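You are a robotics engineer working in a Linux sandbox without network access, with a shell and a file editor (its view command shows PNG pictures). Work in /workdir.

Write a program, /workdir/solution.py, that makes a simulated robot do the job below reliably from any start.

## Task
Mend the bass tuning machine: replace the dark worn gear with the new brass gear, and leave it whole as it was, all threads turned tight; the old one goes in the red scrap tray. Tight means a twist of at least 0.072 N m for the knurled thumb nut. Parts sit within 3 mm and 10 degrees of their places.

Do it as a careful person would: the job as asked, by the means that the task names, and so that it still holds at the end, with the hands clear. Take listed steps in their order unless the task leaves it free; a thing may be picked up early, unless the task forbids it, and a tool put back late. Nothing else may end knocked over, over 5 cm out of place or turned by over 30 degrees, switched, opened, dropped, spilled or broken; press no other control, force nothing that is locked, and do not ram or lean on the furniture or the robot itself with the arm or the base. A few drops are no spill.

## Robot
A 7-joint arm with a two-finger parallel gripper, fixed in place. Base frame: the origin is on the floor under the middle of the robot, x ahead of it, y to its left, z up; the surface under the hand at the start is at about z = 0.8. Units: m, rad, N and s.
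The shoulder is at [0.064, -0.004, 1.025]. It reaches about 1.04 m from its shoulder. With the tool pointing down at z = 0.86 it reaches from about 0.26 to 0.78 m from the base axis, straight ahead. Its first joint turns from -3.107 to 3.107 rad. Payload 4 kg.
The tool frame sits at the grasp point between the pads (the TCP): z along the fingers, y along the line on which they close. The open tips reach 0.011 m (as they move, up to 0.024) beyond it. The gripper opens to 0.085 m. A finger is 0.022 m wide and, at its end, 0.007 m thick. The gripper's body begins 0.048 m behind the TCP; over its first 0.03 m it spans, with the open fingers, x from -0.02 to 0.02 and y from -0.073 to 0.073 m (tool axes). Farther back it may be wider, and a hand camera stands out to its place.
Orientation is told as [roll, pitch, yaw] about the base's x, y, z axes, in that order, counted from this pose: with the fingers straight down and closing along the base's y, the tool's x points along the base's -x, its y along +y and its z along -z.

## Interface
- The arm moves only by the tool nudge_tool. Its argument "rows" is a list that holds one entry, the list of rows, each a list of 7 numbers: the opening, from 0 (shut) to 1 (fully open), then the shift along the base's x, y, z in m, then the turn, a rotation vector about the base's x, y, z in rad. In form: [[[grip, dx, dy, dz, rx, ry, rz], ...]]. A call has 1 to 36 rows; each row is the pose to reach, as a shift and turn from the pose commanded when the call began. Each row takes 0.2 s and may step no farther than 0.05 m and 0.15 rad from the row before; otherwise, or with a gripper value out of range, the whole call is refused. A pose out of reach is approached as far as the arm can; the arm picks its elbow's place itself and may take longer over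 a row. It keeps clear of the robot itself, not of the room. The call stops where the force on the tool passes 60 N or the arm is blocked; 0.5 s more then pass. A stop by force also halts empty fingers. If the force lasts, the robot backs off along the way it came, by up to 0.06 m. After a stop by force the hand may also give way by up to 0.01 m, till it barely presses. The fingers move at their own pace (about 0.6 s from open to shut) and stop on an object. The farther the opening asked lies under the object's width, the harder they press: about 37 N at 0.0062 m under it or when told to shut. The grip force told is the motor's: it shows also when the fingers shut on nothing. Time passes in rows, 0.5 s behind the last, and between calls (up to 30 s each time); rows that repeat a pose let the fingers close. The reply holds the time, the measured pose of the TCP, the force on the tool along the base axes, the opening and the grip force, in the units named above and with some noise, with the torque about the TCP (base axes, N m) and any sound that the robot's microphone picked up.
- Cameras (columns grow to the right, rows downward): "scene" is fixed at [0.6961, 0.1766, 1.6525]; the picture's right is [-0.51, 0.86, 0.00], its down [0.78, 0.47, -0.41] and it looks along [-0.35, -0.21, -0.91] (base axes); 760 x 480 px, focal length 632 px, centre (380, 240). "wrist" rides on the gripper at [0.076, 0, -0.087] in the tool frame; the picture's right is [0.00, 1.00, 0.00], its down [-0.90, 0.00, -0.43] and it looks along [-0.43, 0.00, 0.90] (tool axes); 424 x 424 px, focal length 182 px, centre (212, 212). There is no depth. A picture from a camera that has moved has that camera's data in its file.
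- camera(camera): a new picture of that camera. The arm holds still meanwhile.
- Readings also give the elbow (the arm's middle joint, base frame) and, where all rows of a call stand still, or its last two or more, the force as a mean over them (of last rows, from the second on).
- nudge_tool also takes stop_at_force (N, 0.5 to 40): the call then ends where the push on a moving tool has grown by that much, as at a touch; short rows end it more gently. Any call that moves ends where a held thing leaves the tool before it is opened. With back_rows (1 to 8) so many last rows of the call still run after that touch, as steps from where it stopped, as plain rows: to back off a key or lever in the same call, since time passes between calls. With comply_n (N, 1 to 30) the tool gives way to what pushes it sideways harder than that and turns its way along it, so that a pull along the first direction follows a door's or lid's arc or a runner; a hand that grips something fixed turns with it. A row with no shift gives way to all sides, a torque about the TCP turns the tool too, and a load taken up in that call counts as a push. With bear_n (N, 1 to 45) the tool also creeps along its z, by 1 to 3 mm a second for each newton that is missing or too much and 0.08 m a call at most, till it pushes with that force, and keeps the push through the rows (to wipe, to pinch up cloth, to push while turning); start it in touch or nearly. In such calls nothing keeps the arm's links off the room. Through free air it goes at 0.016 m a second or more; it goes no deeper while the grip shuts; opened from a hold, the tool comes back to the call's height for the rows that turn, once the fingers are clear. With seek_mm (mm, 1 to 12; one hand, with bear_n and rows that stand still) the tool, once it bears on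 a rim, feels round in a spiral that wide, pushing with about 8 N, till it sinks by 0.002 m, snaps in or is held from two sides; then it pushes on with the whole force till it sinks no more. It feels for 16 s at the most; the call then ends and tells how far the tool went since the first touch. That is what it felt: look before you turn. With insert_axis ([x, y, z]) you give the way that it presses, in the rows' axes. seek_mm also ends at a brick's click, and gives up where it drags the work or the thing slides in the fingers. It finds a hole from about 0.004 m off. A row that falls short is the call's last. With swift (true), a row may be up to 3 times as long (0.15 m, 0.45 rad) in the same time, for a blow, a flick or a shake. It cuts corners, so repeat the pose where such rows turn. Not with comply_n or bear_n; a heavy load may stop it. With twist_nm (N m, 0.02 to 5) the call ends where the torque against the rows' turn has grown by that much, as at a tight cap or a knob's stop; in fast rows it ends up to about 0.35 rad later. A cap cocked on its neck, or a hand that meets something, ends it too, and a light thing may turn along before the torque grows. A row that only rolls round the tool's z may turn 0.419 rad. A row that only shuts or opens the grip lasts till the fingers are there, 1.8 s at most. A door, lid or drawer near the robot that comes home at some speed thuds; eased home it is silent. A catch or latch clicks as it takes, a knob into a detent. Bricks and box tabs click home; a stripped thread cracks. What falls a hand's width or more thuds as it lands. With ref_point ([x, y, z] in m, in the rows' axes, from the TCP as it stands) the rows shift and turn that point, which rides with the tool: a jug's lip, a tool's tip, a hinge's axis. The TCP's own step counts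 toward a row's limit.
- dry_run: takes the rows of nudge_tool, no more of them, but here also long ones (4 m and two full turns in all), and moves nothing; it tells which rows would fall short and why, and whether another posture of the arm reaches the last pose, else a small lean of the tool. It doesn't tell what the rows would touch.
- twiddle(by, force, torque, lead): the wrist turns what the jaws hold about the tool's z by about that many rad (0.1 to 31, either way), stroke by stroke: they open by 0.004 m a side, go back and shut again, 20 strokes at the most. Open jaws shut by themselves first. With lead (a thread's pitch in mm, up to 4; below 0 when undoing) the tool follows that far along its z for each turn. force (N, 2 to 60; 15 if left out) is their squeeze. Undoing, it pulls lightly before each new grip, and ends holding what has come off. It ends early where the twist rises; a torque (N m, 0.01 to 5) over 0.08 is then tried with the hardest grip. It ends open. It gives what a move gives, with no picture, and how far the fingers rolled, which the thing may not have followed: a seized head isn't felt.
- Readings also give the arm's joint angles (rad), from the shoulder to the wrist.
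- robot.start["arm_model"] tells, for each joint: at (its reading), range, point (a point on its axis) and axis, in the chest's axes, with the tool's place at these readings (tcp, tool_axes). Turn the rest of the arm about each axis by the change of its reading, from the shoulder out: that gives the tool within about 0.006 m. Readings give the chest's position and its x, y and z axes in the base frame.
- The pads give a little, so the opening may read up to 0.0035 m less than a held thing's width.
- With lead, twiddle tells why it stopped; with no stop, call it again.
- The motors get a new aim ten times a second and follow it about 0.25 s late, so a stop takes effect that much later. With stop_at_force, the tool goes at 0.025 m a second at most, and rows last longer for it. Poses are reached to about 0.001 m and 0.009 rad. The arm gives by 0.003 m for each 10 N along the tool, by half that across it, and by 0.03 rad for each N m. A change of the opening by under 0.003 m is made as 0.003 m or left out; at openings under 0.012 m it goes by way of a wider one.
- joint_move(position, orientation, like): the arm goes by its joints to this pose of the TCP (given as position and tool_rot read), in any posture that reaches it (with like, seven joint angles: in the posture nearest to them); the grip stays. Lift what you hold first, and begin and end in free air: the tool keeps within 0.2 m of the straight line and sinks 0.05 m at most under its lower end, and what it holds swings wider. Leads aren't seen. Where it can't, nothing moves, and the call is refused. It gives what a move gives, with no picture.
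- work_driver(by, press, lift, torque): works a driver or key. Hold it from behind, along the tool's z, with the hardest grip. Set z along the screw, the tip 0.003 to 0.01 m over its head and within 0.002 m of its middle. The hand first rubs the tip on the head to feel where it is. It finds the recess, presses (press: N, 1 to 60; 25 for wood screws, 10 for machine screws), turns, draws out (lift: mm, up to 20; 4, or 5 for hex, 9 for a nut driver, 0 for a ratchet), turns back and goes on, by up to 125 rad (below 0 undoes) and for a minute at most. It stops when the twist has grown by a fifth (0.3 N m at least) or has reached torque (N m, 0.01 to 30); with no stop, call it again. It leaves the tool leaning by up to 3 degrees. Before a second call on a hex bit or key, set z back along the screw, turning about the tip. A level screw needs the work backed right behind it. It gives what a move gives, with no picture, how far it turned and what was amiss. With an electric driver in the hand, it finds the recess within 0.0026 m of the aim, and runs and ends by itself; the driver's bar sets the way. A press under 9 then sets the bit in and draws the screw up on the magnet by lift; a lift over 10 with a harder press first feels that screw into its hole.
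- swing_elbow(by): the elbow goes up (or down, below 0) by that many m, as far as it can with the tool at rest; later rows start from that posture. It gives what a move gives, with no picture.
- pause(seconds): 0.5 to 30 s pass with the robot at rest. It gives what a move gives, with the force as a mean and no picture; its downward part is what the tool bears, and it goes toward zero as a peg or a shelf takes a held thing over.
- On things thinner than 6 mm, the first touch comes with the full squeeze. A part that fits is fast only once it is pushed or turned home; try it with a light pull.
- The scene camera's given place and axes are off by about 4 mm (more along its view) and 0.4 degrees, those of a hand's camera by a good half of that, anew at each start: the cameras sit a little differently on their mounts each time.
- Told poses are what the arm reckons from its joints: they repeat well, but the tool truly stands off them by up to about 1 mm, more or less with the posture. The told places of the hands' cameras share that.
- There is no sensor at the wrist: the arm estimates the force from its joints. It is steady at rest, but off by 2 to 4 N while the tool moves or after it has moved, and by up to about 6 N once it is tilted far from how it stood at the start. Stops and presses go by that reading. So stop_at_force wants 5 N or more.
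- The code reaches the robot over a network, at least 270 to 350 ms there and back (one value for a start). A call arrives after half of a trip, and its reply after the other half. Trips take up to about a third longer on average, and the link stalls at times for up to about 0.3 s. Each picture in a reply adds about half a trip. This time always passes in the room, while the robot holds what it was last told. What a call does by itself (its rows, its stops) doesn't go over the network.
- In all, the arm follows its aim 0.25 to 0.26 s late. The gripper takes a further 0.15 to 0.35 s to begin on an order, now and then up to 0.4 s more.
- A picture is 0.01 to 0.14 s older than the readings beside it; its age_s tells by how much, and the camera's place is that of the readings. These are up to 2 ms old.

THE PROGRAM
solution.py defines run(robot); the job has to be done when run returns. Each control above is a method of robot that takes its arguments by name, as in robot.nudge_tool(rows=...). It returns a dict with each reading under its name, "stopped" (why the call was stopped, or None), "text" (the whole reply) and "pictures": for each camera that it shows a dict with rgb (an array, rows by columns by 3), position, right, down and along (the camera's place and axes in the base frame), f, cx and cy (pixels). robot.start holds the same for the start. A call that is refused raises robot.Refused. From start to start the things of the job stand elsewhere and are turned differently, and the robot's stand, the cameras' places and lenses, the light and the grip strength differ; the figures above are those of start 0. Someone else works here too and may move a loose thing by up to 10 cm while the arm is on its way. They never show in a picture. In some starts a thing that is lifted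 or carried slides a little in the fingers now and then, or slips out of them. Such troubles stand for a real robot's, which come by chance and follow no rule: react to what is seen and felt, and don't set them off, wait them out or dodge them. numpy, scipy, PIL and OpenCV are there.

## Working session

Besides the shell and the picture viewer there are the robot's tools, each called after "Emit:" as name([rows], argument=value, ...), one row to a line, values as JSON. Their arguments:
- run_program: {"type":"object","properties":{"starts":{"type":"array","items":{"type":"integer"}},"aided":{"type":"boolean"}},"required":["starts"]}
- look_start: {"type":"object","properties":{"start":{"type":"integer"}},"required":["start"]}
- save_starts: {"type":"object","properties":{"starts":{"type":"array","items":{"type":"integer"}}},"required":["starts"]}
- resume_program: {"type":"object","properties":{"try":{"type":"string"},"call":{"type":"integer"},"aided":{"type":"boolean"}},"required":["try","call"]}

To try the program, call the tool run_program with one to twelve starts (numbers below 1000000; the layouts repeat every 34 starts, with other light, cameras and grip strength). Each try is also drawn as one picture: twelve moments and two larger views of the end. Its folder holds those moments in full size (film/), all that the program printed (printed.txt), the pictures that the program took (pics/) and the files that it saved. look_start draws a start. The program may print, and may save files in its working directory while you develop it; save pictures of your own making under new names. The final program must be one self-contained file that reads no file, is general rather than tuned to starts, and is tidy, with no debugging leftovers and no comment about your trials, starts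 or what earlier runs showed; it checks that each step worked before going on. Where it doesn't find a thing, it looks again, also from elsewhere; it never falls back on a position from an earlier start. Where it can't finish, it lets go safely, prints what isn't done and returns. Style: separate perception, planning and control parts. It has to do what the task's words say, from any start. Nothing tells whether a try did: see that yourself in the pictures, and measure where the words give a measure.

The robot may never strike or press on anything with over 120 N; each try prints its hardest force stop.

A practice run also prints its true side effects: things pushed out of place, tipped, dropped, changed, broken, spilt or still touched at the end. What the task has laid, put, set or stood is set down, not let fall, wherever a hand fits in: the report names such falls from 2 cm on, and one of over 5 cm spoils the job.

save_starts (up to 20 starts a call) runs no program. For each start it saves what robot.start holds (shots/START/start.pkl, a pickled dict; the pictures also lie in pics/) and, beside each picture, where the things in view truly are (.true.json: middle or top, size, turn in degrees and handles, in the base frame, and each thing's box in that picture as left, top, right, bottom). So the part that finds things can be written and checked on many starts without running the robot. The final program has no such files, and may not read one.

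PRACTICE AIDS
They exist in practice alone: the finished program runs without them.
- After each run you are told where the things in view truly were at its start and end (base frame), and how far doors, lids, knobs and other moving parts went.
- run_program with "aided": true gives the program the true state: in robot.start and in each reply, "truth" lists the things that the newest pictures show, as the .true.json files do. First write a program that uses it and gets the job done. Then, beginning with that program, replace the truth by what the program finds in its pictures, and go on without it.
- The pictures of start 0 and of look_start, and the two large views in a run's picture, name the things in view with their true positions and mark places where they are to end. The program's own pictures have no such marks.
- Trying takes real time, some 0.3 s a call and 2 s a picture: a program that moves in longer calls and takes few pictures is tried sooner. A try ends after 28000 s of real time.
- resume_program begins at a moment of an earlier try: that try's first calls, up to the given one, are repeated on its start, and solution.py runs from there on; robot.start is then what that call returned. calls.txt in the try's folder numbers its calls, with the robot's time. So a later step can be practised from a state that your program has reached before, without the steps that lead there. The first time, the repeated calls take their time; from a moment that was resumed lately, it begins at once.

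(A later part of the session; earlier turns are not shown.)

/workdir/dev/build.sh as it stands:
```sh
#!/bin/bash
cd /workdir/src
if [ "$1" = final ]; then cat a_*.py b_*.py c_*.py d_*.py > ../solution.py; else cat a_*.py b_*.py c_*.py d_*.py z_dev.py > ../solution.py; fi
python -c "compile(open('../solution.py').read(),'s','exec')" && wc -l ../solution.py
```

```bash
cd /workdir && cat src/a_model.py src/d_control.py
```

```text
"""Mend a bass tuning machine: swap its worn gear for the new brass one.

The thumb nut and the washer come off and are set aside, the worn gear goes into the scrap
tray, and the new gear, the washer and the nut go back on; the nut is then turned tight.

The file has four parts: the things' shapes, perception, planning and control.
Units are m, rad and N. The machine's own frame has its origin on the bench under the post,
u toward the worm and v to the left of that.
"""
from collections import namedtuple
from dataclasses import dataclass, replace
from enum import Enum
from itertools import chain, product

import cv2
import numpy as np
from scipy.ndimage import gaussian_filter1d, map_coordinates, maximum_filter
from scipy.optimize import least_squares
from scipy.spatial import cKDTree
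from scipy.spatial.transform import Rotation


# ======================================================================================
# Shapes of the things and of the robot
# ======================================================================================

@dataclass(frozen=True)
class Part:
    """A ring-shaped part of the stack on the post."""
    name: str
    radius: float       # half-way up the teeth or the knurl
    bore: float         # half the width of the hole
    height: float
    seat: float         # height of its underside over the bench when it is fitted
    width: float        # what the jaws read when they hold it
    square: bool = False
    dark: bool = False

    @property
    def top(self):
        return self.seat + self.height


OLD_GEAR = Part('worn gear', 0.013, 0.0045, 0.009, 0.044, 0.0275, square=True, dark=True)
NEW_GEAR = Part('brass gear', 0.013, 0.0045, 0.009, 0.044, 0.0275, square=True)
WASHER = Part('washer', 0.0095, 0.003, 0.006, 0.053, 0.0189)
NUT = Part('thumb nut', 0.009, 0.0025, 0.011, 0.059, 0.0179)

NOMINAL_BENCH = 0.8
BASE = (0.0324, 0.0586, 0.006)      # the machine's wooden foot: half u, half v, height
BLOCK = (0.0277, 0.035, 0.040)      # the wooden block on it
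PLATE = (0.023, 0.030, 0.043)       # the steel plate on the block
KEY = (0.0195, -0.068, 0.050)       # middle of the clover key: u, v, height
TRAY_FLOOR, TRAY_RIM = 0.004, 0.020

Box = namedtuple('Box', 'u v z')    # each a pair: from, to
MACHINE_BOXES = [
    Box((-BASE[0], BASE[0]), (-BASE[1], BASE[1]), (0.0, BASE[2])),
    Box((-BLOCK[0], BLOCK[0]), (-BLOCK[1], BLOCK[1]), (0.0, PLATE[2])),
    Box((0.013, 0.026), (-0.055, 0.026), (0.0, 0.054)),             # the worm
    Box((0.0, 0.039), (-0.074, -0.054), (0.038, KEY[2])),           # the key's side leaves
    Box((0.0105, 0.0285), (-0.086, -0.068), (0.038, KEY[2])),       # the key's end leaf
    Box((-0.010, 0.010), (-0.010, 0.010), (0.0, NUT.top))]          # the post with its stack

SHOULDER = np.array([0.06, 0.0, 1.025])
WRIST_REACH = 0.722                 # from the shoulder
HAND_LENGTH = 0.31                  # from the wrist to the TCP
FULL_OPENING = 0.085
TIP_REACH = 0.0237                  # how far the nearly shut finger tips reach past the TCP
CAMERA_SIDE, CAMERA_UP = 0.076, 0.087


def unit(angle):
    return np.stack([np.cos(angle), np.sin(angle)], -1)


def wrap(angle, period=2 * np.pi):
    return (angle + period / 2) % period - period / 2


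def bearing(vector):
    return np.arctan2(vector[..., 1], vector[..., 0])


def turned(points, angle):
    """Points in the plane, turned about the origin."""
    points = np.asarray(points, float)
    return points[..., :1] * unit(angle) + points[..., 1:2] * unit(angle + np.pi / 2)


def at_height(xy, z):
    xy = np.asarray(xy, float)
    return np.concatenate([xy, np.broadcast_to(z, xy.shape[:-1])[..., None]], -1)


@dataclass(frozen=True)
class Machine:
    """Where the tuning machine stands."""
    post: np.ndarray
    heading: float
    bench: float

    def to_world(self, uv):
        return self.post + turned(uv, self.heading)

    def to_local(self, xy):
        return turned(np.asarray(xy)[..., :2] - self.post, -self.heading)

    def covers(self, xy, box):
        return np.all(np.abs(self.to_local(xy)) < box[:2])


# ======================================================================================
# Control
# ======================================================================================

THREAD_PITCH_MM = 0.8
THREAD_LEAD = THREAD_PITCH_MM / 1000 / (2 * np.pi)      # per rad
THREAD_TURN = 40.0      # from the thread's start to the seat
START_TURN = 2.4        # how far the nut is turned on before the fingers first let go
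TIGHT_NM = 0.17         # well over the 0.072 N m asked for, well under what harms the thread
OVERHEAD = TRAVEL + CAMERA_UP
ATTEMPTS = 6


class Failure(Exception):
    """The job can't go on."""


class Dropped(Exception):
    """The part is not, or no longer, between the fingers."""


class Arm:
    """Moves the hand to absolute poses and watches over what it holds."""

    def __init__(self, robot):
        self.robot = robot
        self.reading = robot.start
        self.opening = FULL_OPENING
        self.held = None
        self._take_measured_pose()

    @property
    def position(self):
        return np.array(self.reading['position'], float)

    @property
    def z(self):
        return self.position[2]

    @property
    def measured(self):
        rotation = Rotation.from_euler('xyz', self.reading['tool_rot'])
        up = rotation.apply([0, 0, 1])
        lean = np.array([-up[1], up[0]]) / np.sinc(np.arccos(min(up[2], 1.0)) / np.pi)
        yaw = (Rotation.from_rotvec([*lean, 0]).inv() * rotation).as_rotvec()[2]
        by_joint = easy_yaw(self.position) + self.reading['joint angles'][6]
        return Pose(self.position, by_joint + wrap(yaw - by_joint), lean)

    def _take_measured_pose(self):
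        self.aim = self.measured
        self._calls = 1

    def move(self, goal=None, opening=None, step=0.035, hold=0, **options):
        """Go to a pose on an arc about the arm's base; returns why it was stopped, if it was."""
        start = self.aim
        if goal is None:
            goal = start
        elif goal.yaw != start.yaw:
            goal = replace(goal, yaw=easy_yaw(goal.xy) + wrap(goal.yaw - easy_yaw(goal.xy)))
        if opening is not None:
            self.opening = opening
        path = self._path(start, goal, step)
        path += path[-1:] * hold
        batch = 36 if abs(goal.yaw - start.yaw) < 2.5 else 18
        for first in range(0, len(path), batch):
            poses = path[first:first + batch]
            undo = self.aim.rotation.inv()
            rows = [[self.opening / FULL_OPENING, *(pose.position - self.aim.position),
                     *(pose.rotation * undo).as_rotvec()] for pose in poses]
            self.reading = self.robot.nudge_tool(rows=[np.array(rows).tolist()], **options)
            fell_short = self.reading['stopped'] or 'out of reach' in self.reading['text']
            if fell_short or 'bear_n' in options:
                self._take_measured_pose()
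                break
            # Rows count from the commanded pose, which isn't told: track it through the readings.
            self._calls = min(self._calls + 1, 4)
            drift = (self.position - poses[-1].position) / self._calls
            self.aim = replace(poses[-1], position=poses[-1].position + drift)
        self._check_hold()
        return self.reading['stopped']

    @staticmethod
    def _path(start, goal, step):
        a, b = (np.r_[np.linalg.norm(p.xy - SHOULDER[:2]), azimuth(p.xy), p.z, p.yaw, p.lean]
                for p in (start, goal))
        change = b - a
        length = np.linalg.norm(change[:3] * [1, max(a[0], b[0]), 1])
        turn = abs(change[3]) + np.linalg.norm(change[4:])
        count = int(max(1, np.ceil(length / step), np.ceil(turn / 0.14)))
        return [Pose(at_height(SHOULDER[:2] + q[0] * unit(q[1]), q[2]), q[3], q[4:])
                for q in np.linspace(a, b, count + 1)[1:]]

    def _check_hold(self):
        if self.held is None:
            return
        left = 'left the tool' in (self.reading['stopped'] or '')
        if left or self.reading['gripper_width'] < self.held.width - 0.012:
            self.held = None
            raise Dropped

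    def go(self, goal, opening=None):
        """Move through free air; anything in the way is a failure."""
        for _ in range(2):
            stopped = self.move(goal, opening)
            if np.linalg.norm(self.position - goal.position) < 0.006:
                return
        raise Failure(f'the arm did not get to {np.round(goal.position, 3)}: {stopped}')

    def untwist(self):
        """High over the bench, take the posture with every joint far from its ends."""
        position = self.position
        try:
            self.reading = self.robot.joint_move(
                position=position.tolist(), orientation=[0.0, 0.0, wrap(easy_yaw(position))],
                like=[azimuth(position), 0.4, 0.0, 1.4, 0.0, 1.35, 0.0])
        except self.robot.Refused:
            return
        self._take_measured_pose()
        self._check_hold()

    def feel(self, goal, force=5):
        """Creep toward a pose; True if something was touched on the way.

        The force reading wanders, so a touch counts only when it is felt twice at one place.
        """
        stops = []
        while self.move(goal, step=0.002, hold=1, stop_at_force=force):
            stops.append(self.position)
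            if len(stops) > 8 or len(stops) > 1 and np.linalg.norm(stops[-1] - stops[-2]) < 0.0008:
                return True
        return False

    def set_opening(self, opening):
        self.move(opening=opening, hold=3)

    def grip(self, part):
        self.set_opening(0.0)
        self.held = part
        self._check_hold()

    def release(self, room=ELBOW_ROOM):
        width, self.held = self.reading['gripper_width'], None
        self.set_opening(min(width + room, FULL_OPENING))

    def twiddle(self, **options):
        self.reading = self.robot.twiddle(force=20, **options)
        self.opening = self.reading['gripper_width']
        self._take_measured_pose()
        stopped = self.reading['stopped'] or ''
        if 'nothing' in stopped:
            raise Dropped
        return stopped, self.reading['fingers rolled']

    def wait(self, seconds):
        self.reading = self.robot.pause(seconds=seconds)


class Job:
    """The repair, step by step."""

    def __init__(self, robot):
        self.robot = robot
        self.arm = Arm(robot)
        self.machine = None
        self.mount_error = np.zeros(6)
        self.overview = None            # the picture in which the machine was first spotted
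        self.tray = None                # where the tray was last seen
        self.last_seen = {}             # part -> where it last lay off the post
        self.on_post = {NUT, WASHER, OLD_GEAR}
        self.upset = set()              # parts that fell or went missing: they may be on their rims
        self.overturned = set()         # parts that were felt to be upside down
        self.not_done = []

    def steps(self):
        return [('find the tuning machine', self.find_machine),
                ('find the brass gear and the scrap tray', self.take_stock),
                ('take off the thumb nut', lambda: self.take_off(NUT)),
                ('take off the washer', lambda: self.take_off(WASHER)),
                ('put the worn gear in the scrap tray', self.discard_worn_gear),
                ('fit the brass gear', lambda: self.fit(NEW_GEAR)),
                ('fit the washer', lambda: self.fit(WASHER)),
                ('fit the thumb nut and turn it tight', lambda: self.fit(NUT))]

    # ---- Getting about and looking ----

    @property
    def bench(self):
        return self.machine.bench if self.machine else NOMINAL_BENCH

    @property
    def work_yaw(self):
        """The yaw at which the fingers close along the worm, clear of it."""
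        return self.machine.heading + np.pi

    def rise(self):
        aim, z = self.arm.aim, self.bench + TRAVEL
        lacking = (z - aim.z) / aim.up[2]
        if lacking > 0.003:
            self.arm.move(aim.backed_off(min(0.035, lacking)), step=0.005)
        if lacking > 0.035:
            top = aim.backed_off(lacking)
            self.arm.go(top if in_reach(top) else reaching(top.xy, z, top.yaw))

    def travel(self, pose, opening=None):
        self.rise()
        self.arm.go(pose, opening)

    def look(self, camera='wrist'):
        picture = self.robot.camera(camera=camera)['pictures'][camera]
        return View(picture, self.mount_error, True) if camera == 'wrist' else View(picture)

    def look_down_on(self, xy, yaw=None):
        self.travel(camera_over(xy, self.bench + OVERHEAD, yaw))
        return self.look()

    def survey(self):
        """Ever more pictures of the bench, by the scene camera and from the hand."""
        yield self.look('scene')
        if self.machine:
            places = self.machine.to_world([(-0.08, 0), (-0.05, -0.2), (-0.05, 0.2), (0.08, -0.1),
                                            (-0.18, -0.1), (-0.18, 0.15)])
        else:
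            places = SHOULDER[:2] + 0.55 * unit(azimuth(self.arm.position) * 0.3
                                                + np.array([0, 0.55, 1.1, -0.55, -1.1]))
        for xy in places:
            pose = camera_over(xy, self.bench + (0.27 if self.machine else 0.36))
            if in_reach(pose):
                self.travel(pose)
                yield self.look()
                yield self.look('scene')

    # ---- Finding things ----

    def find_machine(self):
        self.arm.untwist()
        for view in self.survey():
            for guess in spot_machines(view, NOMINAL_BENCH, SHOULDER[:2] + [0.25, 0], 0.75):
                reachable = in_reach(upright(guess.post, NOMINAL_BENCH + 0.09, 0.0))
                if reachable and self.confirm_machine(guess):
                    self.overview = view
                    return
        raise Failure('the tuning machine is nowhere to be seen')

    def confirm_machine(self, guess):
        """Measure the machine from above and by touch, which also calibrates the wrist camera."""
        first_yaw = easy_yaw(guess.post) + np.pi / 2
        high = max(self.arm.z + CAMERA_UP - 0.1, guess.bench + 0.26)
        self.travel(camera_over(guess.post, high, first_yaw), FULL_OPENING)
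        views = [self.look_down_on(guess.post, yaw=first_yaw)]
        nearer = spot_machines(views[0], guess.bench, guess.post, 0.03)
        if not nearer:
            return False
        guess = nearer[0]
        views += [self.look_down_on(guess.post, first_yaw - turn) for turn in (np.pi / 2, np.pi)]
        fits = [measure_machine(views, replace(guess, heading=guess.heading + flip))
                for flip in (0.0, np.pi)]
        machine, _, share = max(fits, key=lambda fit: fit[2])
        if share < 0.8:
            return False
        self.machine = machine
        bench = machine.bench + self.feel_stack(NUT.top - 0.015) - NUT.top
< truncated lines 374-489 >
...utter(best.xy):
                break
            else:
                return view, measure_ring(view, part, best) if best.lie is Lie.FLAT else best
        return None

    # ---- Taking and putting down ----

    def take_from_post(self, part):
        top = self.feel_stack()
        if top < part.seat + 0.003:
            self.on_post.discard(part)
            raise Dropped
        underside = self.bench + max(top - part.height, part.seat)
        pose = upright(self.machine.post, underside + GRIP_HEIGHT, self.work_yaw)
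        self.arm.move(pose.at(self.arm.z + 0.004))
        self.arm.set_opening(part.width + ELBOW_ROOM)
        if self.arm.feel(pose) and self.arm.z > pose.z + 0.002:
            raise Dropped
        if part is NUT:
            self.undo_nut(pose)
        self.arm.grip(part)
        self.on_post.discard(part)
        self.arm.move(self.arm.aim.at(self.bench + TRAVEL), step=0.004)

    def undo_nut(self, pose):
        undone = 0.0
        for _ in range(8):
            stopped, rolled = self.arm.twiddle(by=-25.0, lead=-THREAD_PITCH_MM)
            if 'come off' in stopped:
                return
            undone = min(undone - rolled * THREAD_LEAD, 0.005)
            self.arm.move(replace(pose.raised(undone), yaw=self.arm.aim.yaw))
        raise Failure('the thumb nut does not come off')

    def pick_up(self, part):
        """Find a loose part and shut the fingers on it; returns the grasp and the sighting."""
        sighting = None
        for _ in range(ATTEMPTS):
            earlier = sighting
            view, sighting = self.find_loose(part)
            seen_twice = earlier and np.linalg.norm(earlier.xy - sighting.xy) < 0.003
            if part in self.overturned and sighting.lie is Lie.FLAT:
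                sighting = replace(sighting, lie=Lie.OVERTURNED)
            obstacles = find_obstacles(view, self.machine, sighting.xy, 0.11)
            grasp = plan_grasp(part, sighting, obstacles)
            if grasp is None:
                raise Failure(f'the hand finds no room round the {part.name}')
            pose, near = grasp.pose, grasp.pose.backed_off(0.04)
            high = near.at(self.bench + TRAVEL)
            self.travel(high if in_reach(high) else reaching(high.xy, high.z, high.yaw),
                        part.width + ELBOW_ROOM)
            self.arm.go(near)
            if self.arm.feel(pose.backed_off(0.02)):
                continue
            if not (seen_twice or sighting.lie is Lie.ON_RIM or self.still_there(part, sighting)):
                continue
            if abs(grasp.tilt) > 0.1:
                self.arm.feel(pose.raised(0.002))
            self.arm.feel(pose.raised(-0.005))
            rest = self.arm.z + TIP_GAP - pose.z
            if rest > 0.008:
                continue
            self.arm.move(pose.raised(max(rest, -0.001) - 0.001 * abs(grasp.tilt)), hold=1)
            self.arm.grip(part)
            del self.last_seen[part]
            return grasp, sighting
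        raise Failure(f'the {part.name} could not be picked up')

    def still_there(self, part, sighting):
        view = self.look()
        again = spot_rings(view, part, sighting.xy, 0.012, sighting.support, 0.6)[:1]
        places = [measure_ring(view, part, s).xy for s in again]
        return any(np.linalg.norm(xy - sighting.xy) < 0.003 for xy in places)

    def park(self, part, tilt=0.0, room=0.07):
        """Set the held part down on a free piece of the bench, with the tilt it was taken at."""
        avoid = list(self.last_seen.values())
        for v in (0.0, -0.12, 0.12):
            zone = self.machine.to_world((-0.11, v))
            view = self.look_down_on(zone, self.work_yaw)
            obstacles = find_obstacles(view, self.machine, zone, 0.3)
            pose = plan_parking(view, self.machine, obstacles, avoid, tilt, room)
            if pose is None:
                continue
            self.travel(pose.at(self.bench + TRAVEL))
            self.arm.go(pose.raised(0.035))
            if self.set_down(part, pose):
                return
            avoid.append(pose.backed_off(-TIP_REACH).xy)
        raise Failure(f'there is no free place to set the {part.name} down')

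    def set_down(self, part, pose):
        """Lower the held part and let go of it, unless something stops it short of the pose."""
        self.arm.feel(pose.raised(-0.006))
        if self.arm.z > pose.z + 0.007:
            return False
        self.arm.release()
        self.last_seen[part] = pose.backed_off(-TIP_REACH).xy
        self.rise()
        return True

    def tip_over(self, part, grasp, sighting):
        """Give the held part a quarter turn just over the spot where it lay."""
        self.overturned.discard(part)
        self.upset.add(part)
        end = grasp_pose(sighting.xy, sighting.support, grasp.pose.yaw, grasp.end_tilt)
        for pose in (grasp.pose, end):
            self.arm.move(pose.raised(0.022), step=0.005)
        if not self.set_down(part, end):
            self.park(part, grasp.end_tilt)

    def scrap(self, part):
        """Lay the held gear in the tray, and see that it lies there."""
        for _ in range(ATTEMPTS):
            view, outline = self.find_tray()
            obstacles = find_obstacles(view, self.machine, self.tray, 0.15)
            pose = plan_scrapping(outline, obstacles, self.machine)
            if pose is None:
                raise Failure('the hand finds no way into the scrap tray')
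            gear = pose.backed_off(-GRIP_HEIGHT).xy
            self.travel(reaching(pose.xy, self.bench + TRAVEL, pose.yaw))
            self.arm.go(pose.at(self.bench + 0.075))
            if not tray_still_there(self.look(), self.machine, outline):
                continue
            over_floor = pose.z - GRIP_HEIGHT < self.bench + (TRAY_FLOOR + TRAY_RIM) / 2
            self.arm.feel(pose.raised(-0.005 * over_floor))
            if self.arm.z > pose.z + 0.006:
                continue
            self.arm.release(0.006)
            self.arm.move(self.arm.aim.at(self.bench + 0.075), step=0.005)
            self.last_seen[part] = gear
            if not self.lies_in_tray(part):
                raise Dropped
            return
        raise Failure('the worn gear could not be laid in the scrap tray')

    def lies_in_tray(self, part):
        view, outline = self.find_tray()
        sightings = spot_rings(view, part, self.tray, 0.07, self.bench + TRAY_FLOOR, 0.5)
        return any(depth_inside(outline, s.xy) > 0.005 for s in sightings)

    def after_drop(self, part):
        """Let a lost part come to rest, and note where to look for it first."""
        print(f'The {part.name} got away; finding it again.')
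        self.last_seen.setdefault(part, self.arm.position[:2])
        self.overturned.discard(part)
        self.upset.add(part)
        self.arm.wait(1.5)
        if self.arm.reading['gripper_width'] < 0.012:
            self.arm.set_opening(part.width + ELBOW_ROOM)
        if self.feel_stack() > part.top - 0.0012:
            self.on_post.add(part)
            del self.last_seen[part]
        else:
            self.on_post.discard(part)

    def take_off(self, part):
        """Take a part off the post: the worn gear is scrapped, the others are set aside."""
        for _ in range(ATTEMPTS):
            try:
                tilt = 0.0
                if part in self.on_post:
                    self.take_from_post(part)
                else:
                    tilt = self.pick_up(part)[0].end_tilt
                if part is OLD_GEAR and abs(tilt) < 0.11:
                    return self.scrap(part)
                self.park(part, tilt)
                if part is not OLD_GEAR:
                    return
            except Dropped:
                self.after_drop(part)
        raise Failure(f'the {part.name} keeps getting away')

    def discard_worn_gear(self):
        """Take the worn gear off and scrap it; once it is off, the repair goes on in any case."""
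        try:
            self.take_off(OLD_GEAR)
        except Failure as trouble:
            if OLD_GEAR in self.on_post:
                raise
            if self.arm.held:
                self.put_away()
            elif self.lies_in_tray(OLD_GEAR):
                return      # it fell into a corner of the tray where no hand fits
            self.not_done.append(f'put the worn gear in the scrap tray ({trouble})')

    # ---- Putting the machine together ----

    def fit(self, part):
        """Put a part on the post and check by touch that it is home; if not, begin anew."""
        for _ in range(ATTEMPTS):
            try:
                if part in self.on_post:
                    if part is not NUT and self.is_home(part):
                        return
                    self.take_from_post(part)
                if self.arm.held:
                    self.park(part, room=0.11)
                offset, turn = self.take_true(part)
                if self.put_on(part, offset, turn) and self.is_home(part):
                    return
            except Dropped:
                self.after_drop(part)
        raise Failure(f'the {part.name} does not go home on the post')

    def is_home(self, part):
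        return abs(self.feel_stack() - part.top) < 0.0012

    def take_true(self, part):
        """Bring a part to the machine, taking it anew till it sits level and true in the hand.

        Returns how far along the pads its middle is from the TCP, and the turn of its bore.
        """
        unseen_before = False
        for _ in range(ATTEMPTS):
            grasp, sighting = self.pick_up(part)
            if sighting.lie is Lie.OVERTURNED:
                self.tip_over(part, grasp, sighting)
                continue
            if grasp.true_to_post:
                offset = (sighting.xy - self.arm.position[:2]) @ unit(self.arm.aim.yaw)
                before = self.see_held(part)
                beside = self.machine.to_world((-0.04, 0))
                self.travel(upright(beside, self.bench + TRAVEL, self.work_yaw))
                after = self.see_held(part)
                if after is None:
                    if unseen_before:       # so it is hard to see, rather than shifted
                        return offset, 0.0
                    unseen_before = True
                else:
                    shift = np.linalg.norm(after.xy - before.xy) if before else 0.0
                    if shift < 0.0025 and abs(after.turn) < 0.2:
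                        return offset, after.turn
            self.park(part, grasp.end_tilt)
        raise Failure(f'the {part.name} does not stay put in the hand')

    def see_held(self, part):
        """A sighting of the held part from the TCP, in the level hand's own axes; or None."""
        view, pose = self.look(), self.arm.measured
        sightings = spot_rings(view, part, pose.xy, 0.009, pose.z - GRIP_HEIGHT, 0.4)
        if not sightings:
            return None
        seen = measure_ring(view, part, sightings[0])
        return replace(seen, xy=turned(seen.xy - pose.xy, -pose.yaw),
                       turn=wrap(seen.turn - pose.yaw, np.pi / 2) if part.square else 0.0)

    def put_on(self, part, offset, turn):
        """Lower the held part over the post and drive it home; False if it won't go."""
        yaw = self.work_yaw + (START_TURN / 2 if part is NUT else -turn)
        xy = self.machine.post - offset * unit(yaw)
        home = self.bench + part.seat + GRIP_HEIGHT
        self.travel(upright(xy, self.bench + TRAVEL - 0.002, yaw))
        self.arm.feel(upright(xy, home - 0.006, yaw), force=6)
        if not (self.start_thread(home) if part is NUT else self.seek_seat(part, home)):
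            return False
        self.on_post.add(part)
        if part is NUT:
            return self.tighten_nut(home)
        self.arm.release()
        return True

    def seek_seat(self, part, home):
        """Feel round, and turn a square bore to and fro, till the TCP has sunk to home."""
        for twist in (0.0, 0.08, -0.16, 0.24):
            if self.arm.z < home + 0.002:
                break
            if part.square:
                self.arm.move(replace(self.arm.aim, yaw=self.arm.aim.yaw + twist))
            self.arm.move(hold=1, bear_n=8, seek_mm=3)
            self.arm.feel(self.arm.aim.at(home - 0.006), force=6)
        return self.arm.z < home + 0.002

    def start_thread(self, home):
        """Find the stud with the held nut and turn it on a little; True if it resists a pull."""
        self.arm.move(hold=1, bear_n=6, seek_mm=3)
        if self.arm.z < home + 0.0005:        # upside down, it slides past the thread
            self.overturned.add(NUT)
            return False
        aim = self.arm.aim
        self.arm.move(upright(aim.xy, aim.z, aim.yaw - START_TURN), bear_n=5)
        z = self.arm.z
        self.arm.move(self.arm.aim.at(z + 0.007), step=0.002, hold=1, stop_at_force=8)
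        if self.arm.z > z + 0.002:
            return False
        self.arm.move(hold=3, bear_n=3)
        return True

    def tighten_nut(self, home):
        """Run the nut down till a fresh stroke at the full twist no longer turns it."""
        self.arm.held = None
        start, total = self.arm.z, 0.0
        for _ in range(10):
            stopped, rolled = self.arm.twiddle(by=25.0, lead=THREAD_PITCH_MM, torque=TIGHT_NM)
            if 'torque asked' in stopped and rolled < 0.4:
                return True
            total += rolled
            if total > 1.5 * THREAD_TURN:
                break
            z = max(start - total * THREAD_LEAD, home + 0.002)
            self.arm.move(upright(self.machine.post, z, self.arm.aim.yaw))
        return False

    # ---- Ending ----

    def put_away(self):
        """Set the held part down on a free spot, or failing that on whatever is under the hand."""
        try:
            self.park(self.arm.held)
        except Dropped:
            self.arm.release()
        except Failure:
            self.arm.held = None
            self.arm.feel(self.arm.aim.at(self.bench + TIP_REACH))
            self.arm.release()

    def stand_clear(self):
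        if self.arm.held:
            self.put_away()
        self.rise()
        xy = self.machine.to_world((-0.15, 0)) if self.machine else self.arm.aim.xy
        self.travel(reaching(xy, self.bench + 0.22, easy_yaw(xy)), FULL_OPENING)


def run(robot):
    job = Job(robot)
    steps = job.steps()
    try:
        while steps:
            _, step = steps[0]
            step()
            steps.pop(0)
    except (Failure, robot.Refused) as trouble:
        print(f'Stopped: {trouble}.')
        job.not_done += [name for name, _ in steps]
    try:
        job.stand_clear()
    except (Failure, robot.Refused) as trouble:
        job.not_done.append(f'take the hand clear ({trouble})')
    if job.not_done:
        print('Not done: ' + '; '.join(job.not_done) + '.')
    else:
        print('Done: the brass gear is in, the nut is tight and the worn gear lies in the tray.')
```

```bash
cd /workdir && sed -n 255,400p src/d_control.py
```

```text
        fits = [measure_machine(views, replace(guess, heading=guess.heading + flip))
                for flip in (0.0, np.pi)]
        machine, _, share = max(fits, key=lambda fit: fit[2])
        if share < 0.8:
            return False
        self.machine = machine
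        bench = machine.bench + self.feel_stack(NUT.top - 0.015) - NUT.top
        if abs(bench - machine.bench) > 0.012:
            raise Failure('no thumb nut can be felt on the post')
        self.machine, self.mount_error, _ = measure_machine(views, replace(machine, bench=bench))
        return True

    def feel_top(self, xy, lowest, yaw):
        """How high over the bench a ring reaches, felt on both sides of its hole."""
        self.travel(reaching(xy, self.bench + TRAVEL, yaw))
        self.arm.set_opening(0.012)
        self.arm.feel(reaching(xy, self.bench + lowest + TIP_REACH, yaw))
        return self.arm.z - TIP_REACH - self.bench

    def feel_stack(self, lowest=OLD_GEAR.seat - 0.003):
        return self.feel_top(self.machine.post, lowest, self.work_yaw)

    def take_stock(self):
        self.find_tray()
        self.find_loose(NEW_GEAR)

    def find_tray(self):
        """Look down on the tray; returns the picture and the tray's outline."""
        def guesses():
            if self.tray is not None:
                yield self.tray
            for view in chain([self.overview], self.survey()):
                yield from spot_trays(view, self.machine)

        for xy in guesses():
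            for _ in range(3):
                pose = camera_over(xy, self.bench + 0.2, self.work_yaw)
                if not in_reach(pose) or self.machine.to_local(xy)[0] > 0.16:
                    break
                self.travel(pose)
                view = self.look()
                outline = measure_tray(view, self.machine, xy)
                if outline is None:
                    break
                middle = (outline.min(0) + outline.max(0)) / 2
                if np.linalg.norm(middle - xy) < 0.02:
                    self.tray = middle
                    return view, outline
                xy = middle
        raise Failure('the scrap tray is nowhere to be seen')

    def among_clutter(self, xy):
        """Beyond the machine lie other people's things, some of which look like a part."""
        return self.machine.to_local(xy)[0] > 0.05

    def sightings(self, view, part, centre, half, least):
        """Sightings of a loose part, without the stack on the post and the other loose parts."""
        found = spot_rings(view, part, centre, half, self.bench, least)
        if part in self.upset:
            found += [s for s in spot_standing(view, self.machine, part, centre, half, 0.88)
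                      if not self.among_clutter(s.xy)]
        others = [xy for other, xy in self.last_seen.items() if other is not part]
        return [replace(s, support=self.bench + BASE[2]) if self.machine.covers(s.xy, BASE) else s
                for s in found if not self.machine.covers(s.xy, BLOCK)
                and all(np.linalg.norm(s.xy - xy) > 0.014 for xy in others)]

    def find_loose(self, part):
        """Look down on a part that lies off the post; returns the picture and the sighting."""
        found = self.find_on_bench(part) or self.find_on_another(part)
        if not found:
            raise Failure(f'the {part.name} is nowhere to be seen')
        self.last_seen[part] = found[1].xy
        return found

    def find_on_bench(self, part):
        def guesses():
            if part in self.last_seen:
                yield self.last_seen[part]
                self.upset.add(part)
                yield self.last_seen[part]
            first = [] if part in self.last_seen else [self.overview]
            for view in chain(first, self.survey()):
                found = self.sightings(view, part, self.machine.to_world((-0.05, 0)), 0.38, 0.75)
                yield from (s.xy for s in found[:3])

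        tried = []
        for xy in guesses():
            looks = sum(np.linalg.norm(xy - other) < 0.02 for other in tried)
            if looks < 2:
                tried.append(xy)
                found = self.close_in_on(part, xy, turn=-1.0 * looks)
                if found:
                    return found
        return None

    def find_on_another(self, part):
        """A part may have fallen onto another loose one, which then feels too high."""
        for other, xy in self.last_seen.items():
            if other in (part, OLD_GEAR):
                continue
            view, support = self.look_down_on(xy), self.bench + other.height
            for seen in spot_rings(view, part, xy, other.radius + 0.005, support, 0.3)[:2]:
                top = self.feel_top(seen.xy, other.height - 0.002, easy_yaw(xy))
                if top > other.height + 0.003:
                    underside = self.bench + top - part.height + TIP_GAP
                    return view, replace(measure_ring(view, part, seen), support=underside)
        return None

    def close_in_on(self, part, xy, turn):
        """Follow a guess till the part shows beyond doubt right under the camera, or give it up."""
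        for _ in range(3):
            yaw = easy_yaw(xy) + turn
            far_behind = self.machine.to_local(xy)[0] > 0.3
            if far_behind or not in_reach(camera_over(xy, self.bench + OVERHEAD, yaw)):
                break
            view = self.look_down_on(xy, yaw)
            found = self.sightings(view, part, xy, 0.11, 0.72)
            if not found:
                break
            best = max(found, key=lambda s: s.score - np.linalg.norm(s.xy - xy))
            if np.linalg.norm(best.xy - xy) > 0.02:
                xy = best.xy
            elif best.score < 0.92 and self.among_clutter(best.xy):
                break
            else:
                return view, measure_ring(view, part, best) if best.lie is Lie.FLAT else best
        return None

    # ---- Taking and putting down ----

    def take_from_post(self, part):
        top = self.feel_stack()
        if top < part.seat + 0.003:
            self.on_post.discard(part)
            raise Dropped
        underside = self.bench + max(top - part.height, part.seat)
        pose = upright(self.machine.post, underside + GRIP_HEIGHT, self.work_yaw)
        self.arm.move(pose.at(self.arm.z + 0.004))
        self.arm.set_opening(part.width + ELBOW_ROOM)
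        if self.arm.feel(pose) and self.arm.z > pose.z + 0.002:
            raise Dropped
        if part is NUT:
            self.undo_nut(pose)
        self.arm.grip(part)
        self.on_post.discard(part)
        self.arm.move(self.arm.aim.at(self.bench + TRAVEL), step=0.004)
```

```bash
cd /workdir && sed -i 's/^ATTEMPTS = 6$/ATTEMPTS = 10/' src/d_control.py && dev/build.sh final && awk 'length>100' src/[a-d]*.py; grep -nE "truth|open\(|pickle|import os|start [0-9]|trial|run [0-9]" solution.py; cp -r src dev/src_bak5; python -m pyflakes solution.py 2>&1 | head
```

```text
1440 ../solution.py
python3.13: No module named pyflakes
```

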